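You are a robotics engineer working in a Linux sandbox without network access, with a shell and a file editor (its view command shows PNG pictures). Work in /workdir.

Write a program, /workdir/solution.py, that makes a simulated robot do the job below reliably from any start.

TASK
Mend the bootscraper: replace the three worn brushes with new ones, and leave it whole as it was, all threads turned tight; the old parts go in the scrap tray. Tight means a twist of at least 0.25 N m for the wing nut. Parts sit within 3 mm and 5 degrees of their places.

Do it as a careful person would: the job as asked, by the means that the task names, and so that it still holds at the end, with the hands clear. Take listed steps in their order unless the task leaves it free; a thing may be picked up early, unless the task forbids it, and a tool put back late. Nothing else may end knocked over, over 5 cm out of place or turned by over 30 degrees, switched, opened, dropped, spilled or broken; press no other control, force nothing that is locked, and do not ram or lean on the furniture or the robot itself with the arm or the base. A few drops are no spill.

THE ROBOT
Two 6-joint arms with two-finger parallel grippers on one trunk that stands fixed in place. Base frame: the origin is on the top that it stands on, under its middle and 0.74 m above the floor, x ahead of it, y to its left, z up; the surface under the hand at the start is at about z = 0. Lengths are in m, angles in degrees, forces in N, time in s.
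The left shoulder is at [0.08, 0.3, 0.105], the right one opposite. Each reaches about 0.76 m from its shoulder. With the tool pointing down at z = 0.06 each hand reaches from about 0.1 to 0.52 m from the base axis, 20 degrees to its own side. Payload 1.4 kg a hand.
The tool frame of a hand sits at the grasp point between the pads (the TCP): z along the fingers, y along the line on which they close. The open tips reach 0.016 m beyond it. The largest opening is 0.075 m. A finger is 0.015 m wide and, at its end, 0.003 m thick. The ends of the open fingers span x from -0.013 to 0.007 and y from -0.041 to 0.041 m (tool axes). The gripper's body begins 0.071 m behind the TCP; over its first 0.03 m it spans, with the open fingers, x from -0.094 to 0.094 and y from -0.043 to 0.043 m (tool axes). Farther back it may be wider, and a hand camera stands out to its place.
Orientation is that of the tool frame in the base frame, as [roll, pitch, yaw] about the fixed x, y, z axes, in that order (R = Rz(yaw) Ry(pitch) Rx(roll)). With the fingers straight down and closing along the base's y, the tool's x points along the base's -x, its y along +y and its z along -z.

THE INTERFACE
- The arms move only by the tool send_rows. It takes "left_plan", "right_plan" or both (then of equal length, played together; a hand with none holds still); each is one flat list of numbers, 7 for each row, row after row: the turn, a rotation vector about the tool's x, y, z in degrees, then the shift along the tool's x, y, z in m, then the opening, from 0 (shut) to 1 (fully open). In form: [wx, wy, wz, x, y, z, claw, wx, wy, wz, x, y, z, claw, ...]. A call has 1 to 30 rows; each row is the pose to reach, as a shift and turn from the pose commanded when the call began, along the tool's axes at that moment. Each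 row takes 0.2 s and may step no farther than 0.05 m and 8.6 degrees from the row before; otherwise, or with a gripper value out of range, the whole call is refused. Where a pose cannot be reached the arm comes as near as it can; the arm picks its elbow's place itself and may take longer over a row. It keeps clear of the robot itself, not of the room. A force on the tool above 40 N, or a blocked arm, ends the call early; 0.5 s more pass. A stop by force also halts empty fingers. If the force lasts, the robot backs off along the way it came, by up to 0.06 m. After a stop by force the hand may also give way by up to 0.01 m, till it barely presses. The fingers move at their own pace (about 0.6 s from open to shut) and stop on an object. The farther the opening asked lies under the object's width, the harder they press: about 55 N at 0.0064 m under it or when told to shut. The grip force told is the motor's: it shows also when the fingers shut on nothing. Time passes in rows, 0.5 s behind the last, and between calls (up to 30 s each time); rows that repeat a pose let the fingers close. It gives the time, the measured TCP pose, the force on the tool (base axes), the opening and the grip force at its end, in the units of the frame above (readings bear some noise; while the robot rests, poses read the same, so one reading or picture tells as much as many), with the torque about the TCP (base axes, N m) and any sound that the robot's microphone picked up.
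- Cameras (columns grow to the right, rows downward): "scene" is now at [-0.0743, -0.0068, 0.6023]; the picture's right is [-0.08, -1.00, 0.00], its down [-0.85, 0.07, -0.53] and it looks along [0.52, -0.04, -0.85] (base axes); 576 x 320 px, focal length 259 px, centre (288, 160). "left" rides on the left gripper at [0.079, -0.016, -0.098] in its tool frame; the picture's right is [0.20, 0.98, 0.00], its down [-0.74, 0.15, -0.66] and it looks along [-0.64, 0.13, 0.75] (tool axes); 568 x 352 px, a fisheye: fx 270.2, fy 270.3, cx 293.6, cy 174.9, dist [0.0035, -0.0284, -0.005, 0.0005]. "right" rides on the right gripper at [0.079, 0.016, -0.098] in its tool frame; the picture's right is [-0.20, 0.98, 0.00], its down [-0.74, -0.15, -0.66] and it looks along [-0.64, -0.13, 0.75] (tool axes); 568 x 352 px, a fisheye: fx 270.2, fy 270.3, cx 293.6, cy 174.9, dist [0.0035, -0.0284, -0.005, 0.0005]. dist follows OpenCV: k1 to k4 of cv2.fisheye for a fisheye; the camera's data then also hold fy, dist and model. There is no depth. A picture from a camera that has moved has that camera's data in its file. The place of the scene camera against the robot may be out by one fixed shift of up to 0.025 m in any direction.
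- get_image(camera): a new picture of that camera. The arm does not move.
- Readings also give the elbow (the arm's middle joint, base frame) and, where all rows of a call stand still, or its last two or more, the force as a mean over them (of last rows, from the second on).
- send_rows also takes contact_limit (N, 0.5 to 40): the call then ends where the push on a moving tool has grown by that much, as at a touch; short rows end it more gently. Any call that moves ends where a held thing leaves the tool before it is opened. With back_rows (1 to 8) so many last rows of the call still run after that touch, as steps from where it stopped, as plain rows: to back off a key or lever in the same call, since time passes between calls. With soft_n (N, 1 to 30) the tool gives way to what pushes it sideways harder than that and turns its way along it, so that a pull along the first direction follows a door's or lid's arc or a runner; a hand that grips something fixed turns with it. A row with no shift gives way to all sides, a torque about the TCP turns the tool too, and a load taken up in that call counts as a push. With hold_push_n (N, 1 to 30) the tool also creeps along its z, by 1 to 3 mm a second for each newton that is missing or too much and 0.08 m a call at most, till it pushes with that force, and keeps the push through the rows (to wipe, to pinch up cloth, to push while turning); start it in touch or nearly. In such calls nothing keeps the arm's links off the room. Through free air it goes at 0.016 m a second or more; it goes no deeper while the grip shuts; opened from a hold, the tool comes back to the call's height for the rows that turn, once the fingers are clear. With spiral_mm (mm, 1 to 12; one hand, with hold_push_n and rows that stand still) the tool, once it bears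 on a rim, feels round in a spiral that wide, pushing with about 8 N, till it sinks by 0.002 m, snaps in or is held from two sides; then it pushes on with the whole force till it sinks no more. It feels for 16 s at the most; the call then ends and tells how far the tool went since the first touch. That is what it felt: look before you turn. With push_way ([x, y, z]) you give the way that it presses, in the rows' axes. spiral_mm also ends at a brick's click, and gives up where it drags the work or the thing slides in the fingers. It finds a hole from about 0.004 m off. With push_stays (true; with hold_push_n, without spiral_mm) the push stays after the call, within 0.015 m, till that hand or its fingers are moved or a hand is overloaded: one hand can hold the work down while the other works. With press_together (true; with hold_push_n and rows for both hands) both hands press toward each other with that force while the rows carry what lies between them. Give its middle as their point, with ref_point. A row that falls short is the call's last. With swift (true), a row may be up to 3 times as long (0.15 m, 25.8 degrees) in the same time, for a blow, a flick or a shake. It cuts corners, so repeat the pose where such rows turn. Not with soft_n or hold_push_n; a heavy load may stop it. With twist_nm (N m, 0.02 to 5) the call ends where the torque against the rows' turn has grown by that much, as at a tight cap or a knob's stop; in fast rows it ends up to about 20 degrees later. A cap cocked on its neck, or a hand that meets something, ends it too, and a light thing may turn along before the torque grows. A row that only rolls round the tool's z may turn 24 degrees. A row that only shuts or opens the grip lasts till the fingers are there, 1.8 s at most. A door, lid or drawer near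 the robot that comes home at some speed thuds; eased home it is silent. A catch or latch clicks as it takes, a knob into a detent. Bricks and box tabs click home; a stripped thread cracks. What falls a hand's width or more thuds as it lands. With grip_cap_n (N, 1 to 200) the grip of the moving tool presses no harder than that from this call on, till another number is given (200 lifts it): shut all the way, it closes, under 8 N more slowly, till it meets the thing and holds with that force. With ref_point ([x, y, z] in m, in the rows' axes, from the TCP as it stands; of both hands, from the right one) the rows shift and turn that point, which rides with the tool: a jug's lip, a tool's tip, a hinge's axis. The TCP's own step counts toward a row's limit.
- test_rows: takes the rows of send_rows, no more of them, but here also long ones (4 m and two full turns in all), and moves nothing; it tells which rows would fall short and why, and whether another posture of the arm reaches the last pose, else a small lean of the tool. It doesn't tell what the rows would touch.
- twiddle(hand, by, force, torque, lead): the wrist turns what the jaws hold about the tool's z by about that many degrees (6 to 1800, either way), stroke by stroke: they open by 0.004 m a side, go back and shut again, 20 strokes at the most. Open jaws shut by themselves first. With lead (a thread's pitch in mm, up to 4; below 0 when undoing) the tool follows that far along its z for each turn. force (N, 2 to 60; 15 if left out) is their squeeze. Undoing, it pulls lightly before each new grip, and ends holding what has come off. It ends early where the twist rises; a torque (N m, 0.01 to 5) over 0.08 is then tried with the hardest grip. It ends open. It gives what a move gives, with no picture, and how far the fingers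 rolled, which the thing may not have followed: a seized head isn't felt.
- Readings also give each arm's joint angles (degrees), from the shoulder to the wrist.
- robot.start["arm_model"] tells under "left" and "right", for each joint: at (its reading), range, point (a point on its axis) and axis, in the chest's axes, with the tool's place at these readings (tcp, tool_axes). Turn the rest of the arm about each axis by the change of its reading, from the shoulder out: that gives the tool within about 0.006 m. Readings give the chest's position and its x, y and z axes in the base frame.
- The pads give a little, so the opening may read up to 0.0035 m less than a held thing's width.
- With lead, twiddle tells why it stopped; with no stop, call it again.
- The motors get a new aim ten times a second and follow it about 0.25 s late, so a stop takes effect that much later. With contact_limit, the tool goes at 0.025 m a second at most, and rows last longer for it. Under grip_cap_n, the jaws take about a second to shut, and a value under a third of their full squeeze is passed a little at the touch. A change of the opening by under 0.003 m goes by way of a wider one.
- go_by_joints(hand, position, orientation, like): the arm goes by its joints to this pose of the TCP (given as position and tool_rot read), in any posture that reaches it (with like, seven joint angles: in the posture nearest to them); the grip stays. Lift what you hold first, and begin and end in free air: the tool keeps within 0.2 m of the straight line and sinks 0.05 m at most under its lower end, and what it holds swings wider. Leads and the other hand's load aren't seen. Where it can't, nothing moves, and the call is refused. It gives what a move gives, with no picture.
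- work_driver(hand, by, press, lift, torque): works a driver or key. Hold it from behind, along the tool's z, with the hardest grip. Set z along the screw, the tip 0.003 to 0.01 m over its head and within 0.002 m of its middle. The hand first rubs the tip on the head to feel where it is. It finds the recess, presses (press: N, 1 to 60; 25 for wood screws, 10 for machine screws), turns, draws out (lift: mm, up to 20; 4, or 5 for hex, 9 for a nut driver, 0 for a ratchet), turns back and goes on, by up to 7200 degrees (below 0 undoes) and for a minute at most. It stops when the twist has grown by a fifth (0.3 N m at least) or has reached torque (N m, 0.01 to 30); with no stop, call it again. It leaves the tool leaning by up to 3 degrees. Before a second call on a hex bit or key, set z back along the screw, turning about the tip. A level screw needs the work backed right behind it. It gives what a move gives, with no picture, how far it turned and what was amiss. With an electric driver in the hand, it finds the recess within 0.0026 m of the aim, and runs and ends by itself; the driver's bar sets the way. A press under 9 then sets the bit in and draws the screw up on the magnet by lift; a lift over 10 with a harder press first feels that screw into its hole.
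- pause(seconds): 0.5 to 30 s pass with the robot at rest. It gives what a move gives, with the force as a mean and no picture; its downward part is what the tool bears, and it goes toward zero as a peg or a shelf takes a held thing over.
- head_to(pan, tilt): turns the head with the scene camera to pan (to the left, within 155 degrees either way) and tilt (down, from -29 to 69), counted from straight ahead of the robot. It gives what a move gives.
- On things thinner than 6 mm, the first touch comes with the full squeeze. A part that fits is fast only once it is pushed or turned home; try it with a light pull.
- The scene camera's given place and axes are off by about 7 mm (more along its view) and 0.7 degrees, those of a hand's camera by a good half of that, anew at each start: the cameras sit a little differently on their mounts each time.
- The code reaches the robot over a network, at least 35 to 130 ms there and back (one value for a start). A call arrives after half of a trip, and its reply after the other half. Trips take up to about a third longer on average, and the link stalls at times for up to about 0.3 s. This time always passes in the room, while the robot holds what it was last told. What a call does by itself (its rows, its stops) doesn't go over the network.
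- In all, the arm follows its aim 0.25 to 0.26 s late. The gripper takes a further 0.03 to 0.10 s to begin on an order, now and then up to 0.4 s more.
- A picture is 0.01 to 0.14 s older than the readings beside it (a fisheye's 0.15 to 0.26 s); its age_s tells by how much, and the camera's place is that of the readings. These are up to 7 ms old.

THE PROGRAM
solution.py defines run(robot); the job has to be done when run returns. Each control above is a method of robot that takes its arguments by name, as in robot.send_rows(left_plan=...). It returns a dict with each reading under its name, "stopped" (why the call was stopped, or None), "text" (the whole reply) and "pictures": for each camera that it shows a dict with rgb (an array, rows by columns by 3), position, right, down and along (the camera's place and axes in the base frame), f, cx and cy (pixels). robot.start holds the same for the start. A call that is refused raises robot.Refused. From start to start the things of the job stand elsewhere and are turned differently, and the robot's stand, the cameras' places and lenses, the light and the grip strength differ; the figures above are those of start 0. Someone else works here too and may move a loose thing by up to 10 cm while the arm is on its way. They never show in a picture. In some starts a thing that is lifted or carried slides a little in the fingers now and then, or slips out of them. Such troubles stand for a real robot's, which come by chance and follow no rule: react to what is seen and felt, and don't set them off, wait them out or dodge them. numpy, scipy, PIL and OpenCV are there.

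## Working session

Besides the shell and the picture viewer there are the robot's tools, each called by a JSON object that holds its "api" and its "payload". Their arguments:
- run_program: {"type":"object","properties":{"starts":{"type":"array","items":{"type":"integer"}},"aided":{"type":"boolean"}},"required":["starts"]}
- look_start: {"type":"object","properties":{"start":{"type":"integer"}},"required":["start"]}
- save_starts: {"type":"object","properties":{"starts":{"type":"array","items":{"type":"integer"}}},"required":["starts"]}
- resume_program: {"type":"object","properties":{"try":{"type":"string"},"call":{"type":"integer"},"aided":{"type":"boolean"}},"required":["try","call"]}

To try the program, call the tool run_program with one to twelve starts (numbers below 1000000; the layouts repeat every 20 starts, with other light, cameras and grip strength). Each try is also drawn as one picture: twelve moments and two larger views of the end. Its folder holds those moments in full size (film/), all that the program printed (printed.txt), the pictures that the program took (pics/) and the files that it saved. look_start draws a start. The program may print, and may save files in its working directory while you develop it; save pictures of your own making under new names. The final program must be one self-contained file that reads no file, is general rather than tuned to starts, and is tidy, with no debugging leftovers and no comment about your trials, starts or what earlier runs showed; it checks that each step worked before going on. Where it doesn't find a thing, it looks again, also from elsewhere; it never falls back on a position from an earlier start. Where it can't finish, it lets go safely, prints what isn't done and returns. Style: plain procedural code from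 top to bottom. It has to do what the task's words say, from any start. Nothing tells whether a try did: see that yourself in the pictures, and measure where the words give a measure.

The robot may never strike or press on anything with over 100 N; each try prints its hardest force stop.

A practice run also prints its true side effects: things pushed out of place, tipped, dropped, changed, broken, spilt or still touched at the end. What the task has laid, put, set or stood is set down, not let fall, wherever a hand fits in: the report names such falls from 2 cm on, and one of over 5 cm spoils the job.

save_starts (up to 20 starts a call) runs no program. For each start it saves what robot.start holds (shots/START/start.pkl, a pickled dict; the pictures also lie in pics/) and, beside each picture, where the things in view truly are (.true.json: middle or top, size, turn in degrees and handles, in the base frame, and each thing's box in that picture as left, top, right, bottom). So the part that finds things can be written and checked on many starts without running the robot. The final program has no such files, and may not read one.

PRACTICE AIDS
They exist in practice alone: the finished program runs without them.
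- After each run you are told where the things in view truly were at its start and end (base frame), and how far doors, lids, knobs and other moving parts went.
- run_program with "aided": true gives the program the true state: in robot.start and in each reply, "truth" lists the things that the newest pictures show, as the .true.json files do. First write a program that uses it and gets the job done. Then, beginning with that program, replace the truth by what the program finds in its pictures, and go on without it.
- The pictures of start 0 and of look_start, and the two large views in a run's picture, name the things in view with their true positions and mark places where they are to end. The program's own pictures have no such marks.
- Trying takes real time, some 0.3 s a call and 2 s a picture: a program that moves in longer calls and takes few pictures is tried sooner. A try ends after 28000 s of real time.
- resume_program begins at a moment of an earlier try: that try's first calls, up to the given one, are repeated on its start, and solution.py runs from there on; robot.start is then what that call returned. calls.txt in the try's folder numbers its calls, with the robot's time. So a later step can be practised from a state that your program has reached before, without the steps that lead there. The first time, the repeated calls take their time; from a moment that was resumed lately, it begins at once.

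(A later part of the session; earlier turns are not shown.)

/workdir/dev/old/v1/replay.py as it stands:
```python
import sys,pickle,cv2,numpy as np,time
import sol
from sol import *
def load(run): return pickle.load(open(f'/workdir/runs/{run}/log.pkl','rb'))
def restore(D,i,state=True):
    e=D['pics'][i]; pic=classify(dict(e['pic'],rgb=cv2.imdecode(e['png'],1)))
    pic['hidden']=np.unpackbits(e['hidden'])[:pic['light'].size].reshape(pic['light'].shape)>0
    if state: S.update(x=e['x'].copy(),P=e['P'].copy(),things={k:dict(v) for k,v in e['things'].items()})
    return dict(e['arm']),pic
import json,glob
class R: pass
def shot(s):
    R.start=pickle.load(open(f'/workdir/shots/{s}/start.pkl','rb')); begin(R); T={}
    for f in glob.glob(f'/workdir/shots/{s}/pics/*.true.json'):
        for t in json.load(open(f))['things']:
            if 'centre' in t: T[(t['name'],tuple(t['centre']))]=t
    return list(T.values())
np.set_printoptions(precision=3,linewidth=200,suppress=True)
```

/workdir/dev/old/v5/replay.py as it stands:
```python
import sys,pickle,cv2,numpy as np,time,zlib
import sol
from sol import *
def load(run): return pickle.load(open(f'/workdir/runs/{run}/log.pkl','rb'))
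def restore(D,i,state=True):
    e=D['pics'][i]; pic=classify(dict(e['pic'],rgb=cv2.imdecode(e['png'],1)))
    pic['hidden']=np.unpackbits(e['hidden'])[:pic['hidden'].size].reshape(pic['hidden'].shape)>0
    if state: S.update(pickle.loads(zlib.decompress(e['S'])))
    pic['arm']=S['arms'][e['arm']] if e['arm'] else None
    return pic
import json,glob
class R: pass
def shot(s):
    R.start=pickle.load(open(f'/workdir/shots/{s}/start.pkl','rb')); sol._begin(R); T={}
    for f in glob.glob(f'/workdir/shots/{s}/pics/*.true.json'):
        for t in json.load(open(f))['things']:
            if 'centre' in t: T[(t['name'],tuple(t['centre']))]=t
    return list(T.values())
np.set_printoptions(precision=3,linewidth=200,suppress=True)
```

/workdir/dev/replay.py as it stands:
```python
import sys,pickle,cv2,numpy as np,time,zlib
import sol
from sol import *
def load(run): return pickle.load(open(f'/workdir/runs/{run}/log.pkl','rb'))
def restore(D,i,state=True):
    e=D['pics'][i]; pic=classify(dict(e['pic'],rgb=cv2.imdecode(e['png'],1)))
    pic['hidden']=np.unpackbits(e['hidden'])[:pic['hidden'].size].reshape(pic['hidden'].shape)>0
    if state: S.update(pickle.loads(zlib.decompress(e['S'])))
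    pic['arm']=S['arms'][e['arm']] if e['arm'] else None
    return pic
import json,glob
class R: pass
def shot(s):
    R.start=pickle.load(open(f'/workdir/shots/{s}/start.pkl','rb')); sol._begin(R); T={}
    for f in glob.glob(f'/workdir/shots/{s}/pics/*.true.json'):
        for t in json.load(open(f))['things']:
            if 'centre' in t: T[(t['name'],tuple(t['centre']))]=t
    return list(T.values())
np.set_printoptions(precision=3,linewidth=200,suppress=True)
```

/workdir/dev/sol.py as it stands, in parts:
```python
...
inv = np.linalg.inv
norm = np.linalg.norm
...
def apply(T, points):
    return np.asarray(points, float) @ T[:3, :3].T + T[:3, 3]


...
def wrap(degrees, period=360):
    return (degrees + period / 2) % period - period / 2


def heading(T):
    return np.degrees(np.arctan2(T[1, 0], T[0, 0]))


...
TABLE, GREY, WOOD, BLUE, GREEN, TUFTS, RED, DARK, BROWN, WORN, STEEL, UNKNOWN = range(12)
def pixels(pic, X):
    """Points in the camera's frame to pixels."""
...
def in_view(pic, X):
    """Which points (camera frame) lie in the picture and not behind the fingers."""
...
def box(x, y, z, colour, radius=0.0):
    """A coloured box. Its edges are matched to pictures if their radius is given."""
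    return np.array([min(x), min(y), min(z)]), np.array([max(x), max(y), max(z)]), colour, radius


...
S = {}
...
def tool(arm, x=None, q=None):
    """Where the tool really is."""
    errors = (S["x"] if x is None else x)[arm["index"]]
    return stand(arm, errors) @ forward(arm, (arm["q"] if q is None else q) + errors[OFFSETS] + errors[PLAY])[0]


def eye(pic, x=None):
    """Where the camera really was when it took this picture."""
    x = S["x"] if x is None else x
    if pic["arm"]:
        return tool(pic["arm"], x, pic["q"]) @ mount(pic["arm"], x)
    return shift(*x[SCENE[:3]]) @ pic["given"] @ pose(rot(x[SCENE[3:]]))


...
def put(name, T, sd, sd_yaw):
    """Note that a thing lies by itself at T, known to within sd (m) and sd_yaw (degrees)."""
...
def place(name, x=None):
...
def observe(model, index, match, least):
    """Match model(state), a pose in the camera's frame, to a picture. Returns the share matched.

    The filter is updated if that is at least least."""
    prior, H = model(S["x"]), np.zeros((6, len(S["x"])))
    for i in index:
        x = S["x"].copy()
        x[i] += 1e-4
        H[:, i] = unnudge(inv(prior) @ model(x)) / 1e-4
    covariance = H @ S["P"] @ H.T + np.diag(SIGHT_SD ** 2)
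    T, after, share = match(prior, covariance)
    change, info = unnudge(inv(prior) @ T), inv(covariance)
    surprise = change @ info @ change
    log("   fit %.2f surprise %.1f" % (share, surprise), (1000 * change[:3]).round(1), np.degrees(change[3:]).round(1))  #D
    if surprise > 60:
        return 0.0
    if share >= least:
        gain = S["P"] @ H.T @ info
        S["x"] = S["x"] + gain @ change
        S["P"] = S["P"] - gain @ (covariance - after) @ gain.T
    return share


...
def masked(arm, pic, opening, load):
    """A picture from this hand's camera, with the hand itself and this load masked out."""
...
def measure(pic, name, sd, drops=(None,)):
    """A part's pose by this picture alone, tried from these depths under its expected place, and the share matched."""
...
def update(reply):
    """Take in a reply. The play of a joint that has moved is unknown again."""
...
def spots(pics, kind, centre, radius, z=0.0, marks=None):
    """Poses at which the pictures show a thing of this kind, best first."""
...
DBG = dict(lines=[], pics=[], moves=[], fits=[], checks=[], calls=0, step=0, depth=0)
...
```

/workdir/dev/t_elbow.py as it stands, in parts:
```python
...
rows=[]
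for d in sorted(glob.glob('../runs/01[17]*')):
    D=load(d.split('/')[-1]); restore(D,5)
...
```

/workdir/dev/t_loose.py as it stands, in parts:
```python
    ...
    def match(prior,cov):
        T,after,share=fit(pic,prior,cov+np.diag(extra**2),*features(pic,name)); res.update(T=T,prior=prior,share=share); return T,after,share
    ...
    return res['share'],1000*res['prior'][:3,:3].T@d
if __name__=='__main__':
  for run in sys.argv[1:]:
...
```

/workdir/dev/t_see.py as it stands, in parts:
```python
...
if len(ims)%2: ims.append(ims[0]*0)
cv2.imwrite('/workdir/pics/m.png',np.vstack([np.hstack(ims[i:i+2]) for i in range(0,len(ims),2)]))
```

```bash
cd /workdir/dev; cat > t_worn.py <<'E'
from replay import *
import glob,re
def cases():
    for d in sorted(glob.glob('../runs/01[17]*')):
        run=d.split('/')[-1]; D=load(run); cur=None; name=None
        for k,l in enumerate(D['lines']):
            if l.startswith('GRIP'): name=re.match(r'GRIP (worn brush \d)?',l).group(1)
            if l.startswith(('STEP','STAND','TROUBLE')) or 'short' in l[:9]: name=None
            if l.startswith('PHOTO') and name and 'scene' not in l:
                i=int(l.split()[1]); pic=restore(D,i); t=S['things'][name]
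                if t['host'] is None and not t['lost']: yield run,D,i,name,pic
if __name__=='__main__':
  ims=[]
  for run,D,i,name,pic in cases():
    for t in S['things'].values(): t.setdefault('askew',False)
    c=place(name)[:3,3]; tr=min([t for t in D['pics'][i]['truth'] if t['name'].startswith('worn')],key=lambda t:norm(c-t['centre']))
    def err(T): return (1000*(T[:3,:3].T@(T[:3,3]-tr['centre']))[:2]*np.sign((inv(T)@eye(pic))[0,3])).round(1),round(wrap(heading(T)-tr['yaw'],180),1)
    e0=err(place(name)); sp=spots([pic],S['things'][name],c[:2],.05)
    if not sp: print(run,i,'none'); continue
    S['things'][name]['boxes']=[box((-0.092, 0.092), (-0.02, 0.02), (0, 0.014), WORN,.0015),box((-0.076, 0.076), (-0.02, 0.02), (0.014, 0.038), UNKNOWN)]
    put(name,sp[0],.01,4); DBG['fits'].clear()
    T,share=measure(pic,name,np.r_[.01,.005,.002,.01,.01,.05])
    print(run,i,'tilt',tr['tilt'],'prior',e0,'spot',err(sp[0]),'fit %.2f'%share,err(T))
    im=(255*(pic['rgb'][:,:,::-1]/255.)**.7).astype(np.uint8).copy()
    for j,uv,good in DBG['fits']:
        for u,g in zip(uv,good): cv2.circle(im,tuple(np.round(u*16).astype(int)),14,(0,255,0) if g else (0,0,255),-1,cv2.LINE_AA,4)
    ims.append(im[::-1,::-1][:,100:470])
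  ims=ims[:12]
  while len(ims)%4: ims.append(ims[0]*0)
  cv2.imwrite('/workdir/pics/m.png',np.vstack([np.hstack(ims[i:i+4]) for i in range(0,len(ims),4)]))
E
python3 t_worn.py
```

```text
017_start24 33 tilt 0 prior (array([-9.2,  3.4]), np.float64(1.7)) spot (array([ 9.4, -0.5]), np.float64(1.0)) fit 0.98 (array([0.1, 2.2]), np.float64(-0.3))
017_start24 34 tilt 0 prior (array([ 9.4, -0.5]), np.float64(1.0)) spot (array([6.2, 3.2]), np.float64(-3.0)) fit 0.00 (array([6.2, 3.2]), np.float64(-3.0))
017_start24 43 tilt 0 prior (array([-1.7,  2. ]), np.float64(-1.4)) spot (array([10.8, -1.5]), np.float64(1.0)) fit 1.00 (array([-0.4,  1.6]), np.float64(0.1))
017_start24 44 tilt 0 prior (array([10.8, -1.5]), np.float64(1.0)) spot (array([7.8, 1.7]), np.float64(1.0)) fit 0.00 (array([7.8, 1.7]), np.float64(1.0))
017_start24 53 tilt 0 prior (array([0.7, 0.6]), np.float64(-0.0)) spot (array([10. ,  0.6]), np.float64(0.0)) fit 0.79 (array([ 0.4, -0.7]), np.float64(-0.0))
017_start24 54 tilt 0 prior (array([10. ,  0.6]), np.float64(0.0)) spot (array([6.9, 0.6]), np.float64(0.0)) fit 0.00 (array([6.9, 0.6]), np.float64(0.0))
017_start32 34 tilt 0 prior (array([0.6, 1. ]), np.float64(0.0)) spot (array([10.,  1.]), np.float64(0.0)) fit 0.83 (array([0.4, 1.5]), np.float64(0.3))
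017_start32 35 tilt 0 prior (array([10.,  1.]), np.float64(0.0)) spot (array([3.7, 1. ]), np.float64(0.0)) fit 0.00 (array([3.7, 1. ]), np.float64(0.0))
017_start41 29 tilt 0 prior (array([1.8, 0.4]), np.float64(-1.3)) spot (array([11.1,  0.3]), np.float64(0.0)) fit 0.93 (array([ 2.5, -0. ]), np.float64(0.1))
017_start41 30 tilt 0 prior (array([11.1,  0.3]), np.float64(0.0)) spot (array([8. , 0.3]), np.float64(0.0)) fit 0.00 (array([8. , 0.3]), np.float64(0.0))
017_start48 99 tilt 0 prior (array([-12.5,  20.7]), np.float64(-1.4)) spot (array([ 5.8, 17.9]), np.float64(-3.0)) fit 0.38 (array([-24.1,  18.5]), np.float64(-2.2))
017_start48 100 tilt 0 prior (array([ 5.8, 17.9]), np.float64(-3.0)) spot (array([-16.2,  20.2]), np.float64(-3.0)) fit 0.00 (array([-16.2,  20.2]), np.float64(-3.0))
017_start48 101 tilt 0 prior (array([ -5.8, -17.9]), np.float64(-3.0)) spot (array([  6.9, -23.7]), np.float64(-3.0)) fit 0.66 (array([-15.3, -21.9]), np.float64(-1.8))
017_start48 102 tilt 0 prior (array([  6.9, -23.7]), np.float64(-3.0)) spot (array([ -2.5, -20.9]), np.float64(-3.0)) fit 0.00 (array([ -2.5, -20.9]), np.float64(-3.0))
017_start48 118 tilt 97 prior (array([-5.8, 22.2]), np.float64(-1.6)) spot (array([-21.1,  18.6]), np.float64(-1.0)) fit 0.48 (array([-22.6,  18.2]), np.float64(-0.7))
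017_start48 119 tilt 97 prior (array([-21.1,  18.6]), np.float64(-1.0)) spot (array([-24.2,  18.5]), np.float64(-1.0)) fit 0.00 (array([-24.2,  18.5]), np.float64(-1.0))
```

View /workdir/pics/m.png

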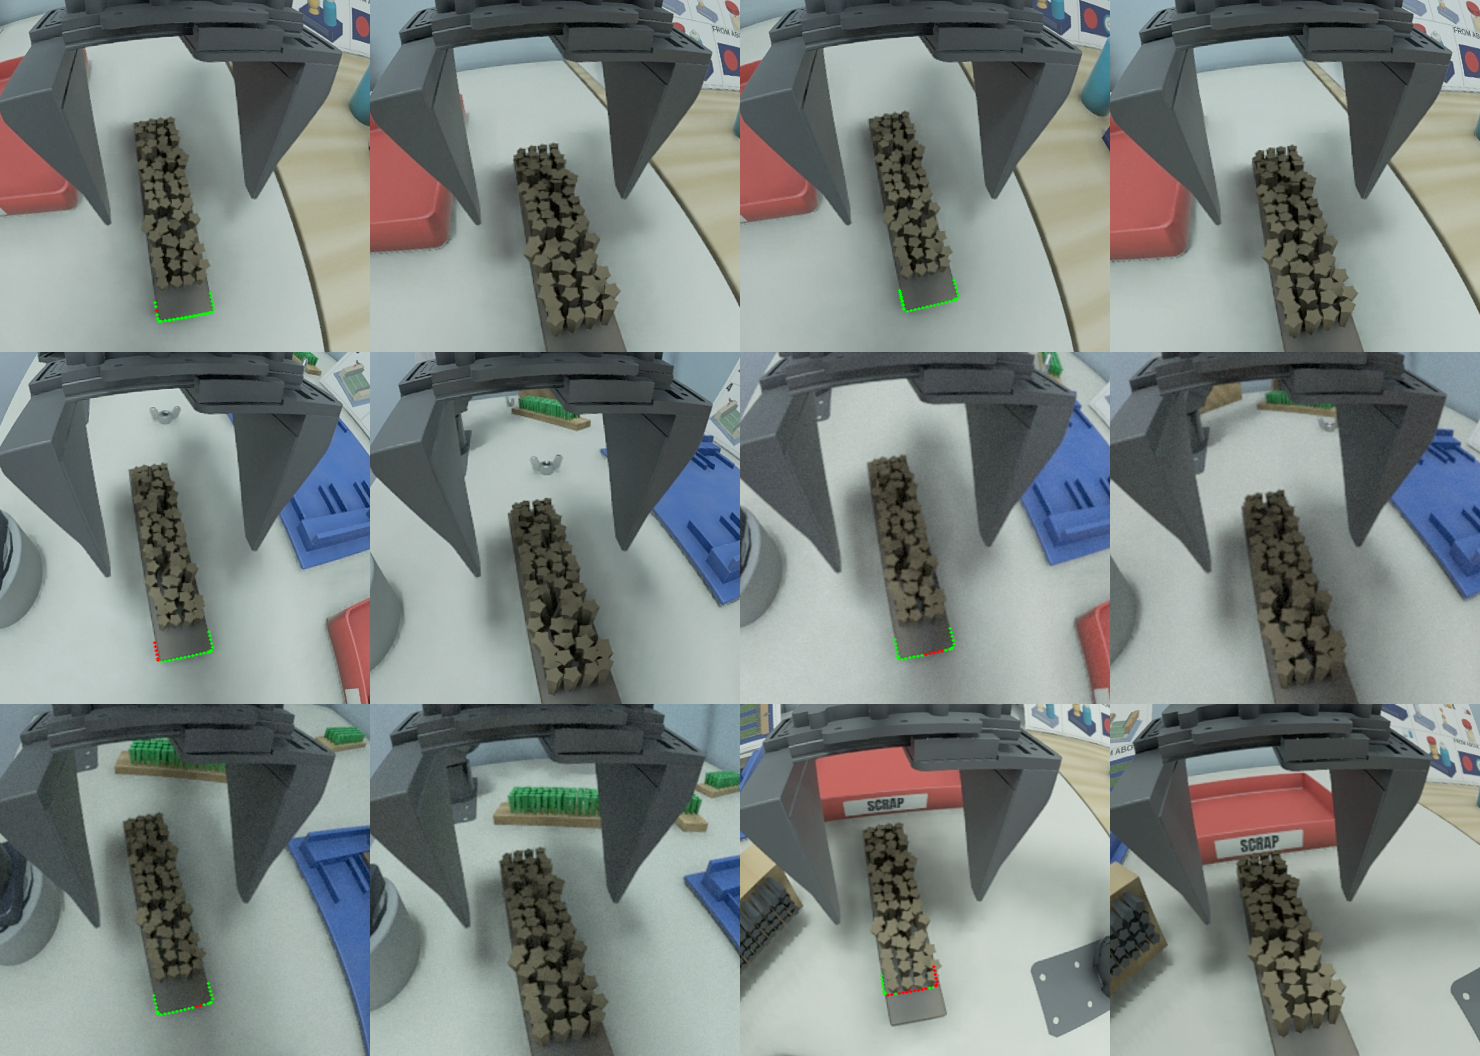

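```bash
cd /workdir/dev; cat > t_tray2.py <<'E'
from replay import *
import glob,os
def cases(pat='017*'):
  for r in sorted(glob.glob('/workdir/runs/'+pat)):
    D=load(os.path.basename(r)); tr=[t for m in D['moves'] for t in m['truth'] or [] if 'tray' in t['name']][0]
    for i,e in enumerate(D['pics']):
        if not e['arm']: continue
        S.update(pickle.loads(zlib.decompress(e['S']))); ld=S['arms'][e['arm']]['load']
        if 'tray' not in S['things'] or not(ld and ld['kind']=='worn brush' and norm((tool(S['arms'][e['arm']])-place('tray'))[:2,3])<.2): continue
        pic=restore(D,i); pic=masked(pic['arm'],pic,pic['arm']['gap'],pic['arm']['load'])
        for t in S['things'].values(): t.setdefault('askew',False)
        b0=place('base')[:2,3]-(np.array(tr['centre'][:2])-(.01,-.3))
        yield r[-11:],i,pic,np.array(tr['centre'][:2])+b0,tr
if __name__=='__main__':
  ims=[]
  for r,i,pic,c,tr in cases('017*[72]'):
    print(r,i,tr,(1000*(place('tray')[:2,3]-c)).round())
    im=cv2.resize((255*(pic['rgb'][:,:,::-1]/255.)**.7).astype(np.uint8),None,fx=1.3,fy=1.3)
    for z in 0,.035:
        P=np.array([(a*.11,b*.115,z) for t in np.linspace(-1,1,40) for a,b in((t,1),(t,-1),(1,t),(-1,t))])+[*c,0]
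        X=apply(inv(eye(pic)),P)
        for u in (pixels(pic,X)[in_view(pic,X)]+.5)*1.3-.5: cv2.circle(im,tuple(np.round(u*16).astype(int)),16,(0,255,0) if z else (255,0,0),-1,cv2.LINE_AA,4)
    ims.append(im[::-1,::-1])
  ims=ims[:6]
  cv2.imwrite('/workdir/pics/m.png',np.vstack([np.hstack(ims[i:i+2]) for i in range(0,len(ims),2)]))
E
python3 t_tray2.py | cut -c1-250
```

```text
017_start32 28 {'name': 'scrap tray', 'centre': [0.395, -0.208, 0.018], 'size': [0.23, 0.22, 0.035], 'yaw': -90.0, 'tilt': 0, 'foot_top_z': [0.0, 0.035]} [ 6. -1.]
017_start32 31 {'name': 'scrap tray', 'centre': [0.395, -0.208, 0.018], 'size': [0.23, 0.22, 0.035], 'yaw': -90.0, 'tilt': 0, 'foot_top_z': [0.0, 0.035]} [-10.  -3.]
017_start32 36 {'name': 'scrap tray', 'centre': [0.395, -0.208, 0.018], 'size': [0.23, 0.22, 0.035], 'yaw': -90.0, 'tilt': 0, 'foot_top_z': [0.0, 0.035]} [ 5. -2.]
017_start37 28 {'name': 'scrap tray', 'centre': [0.345, -0.358, 0.018], 'size': [0.23, 0.22, 0.035], 'yaw': -90.0, 'tilt': 0, 'foot_top_z': [0.0, 0.035]} [8. 1.]
017_start37 31 {'name': 'scrap tray', 'centre': [0.345, -0.358, 0.018], 'size': [0.23, 0.22, 0.035], 'yaw': -90.0, 'tilt': 0, 'foot_top_z': [0.0, 0.035]} [5. 3.]
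017_start37 34 {'name': 'scrap tray', 'centre': [0.345, -0.358, 0.018], 'size': [0.23, 0.22, 0.035], 'yaw': -90.0, 'tilt': 0, 'foot_top_z': [0.0, 0.035]} [ 8. -3.]
017_start47 76 {'name': 'scrap tray', 'centre': [0.345, -0.358, 0.018], 'size': [0.23, 0.22, 0.035], 'yaw': -90.0, 'tilt': 0, 'foot_top_z': [0.0, 0.035]} [ 7. -2.]
017_start47 79 {'name': 'scrap tray', 'centre': [0.345, -0.358, 0.018], 'size': [0.23, 0.22, 0.035], 'yaw': -90.0, 'tilt': 0, 'foot_top_z': [0.0, 0.035]} [4. 3.]
017_start47 82 {'name': 'scrap tray', 'centre': [0.345, -0.358, 0.018], 'size': [0.23, 0.22, 0.035], 'yaw': -90.0, 'tilt': 0, 'foot_top_z': [0.0, 0.035]} [ 6. -3.]
```

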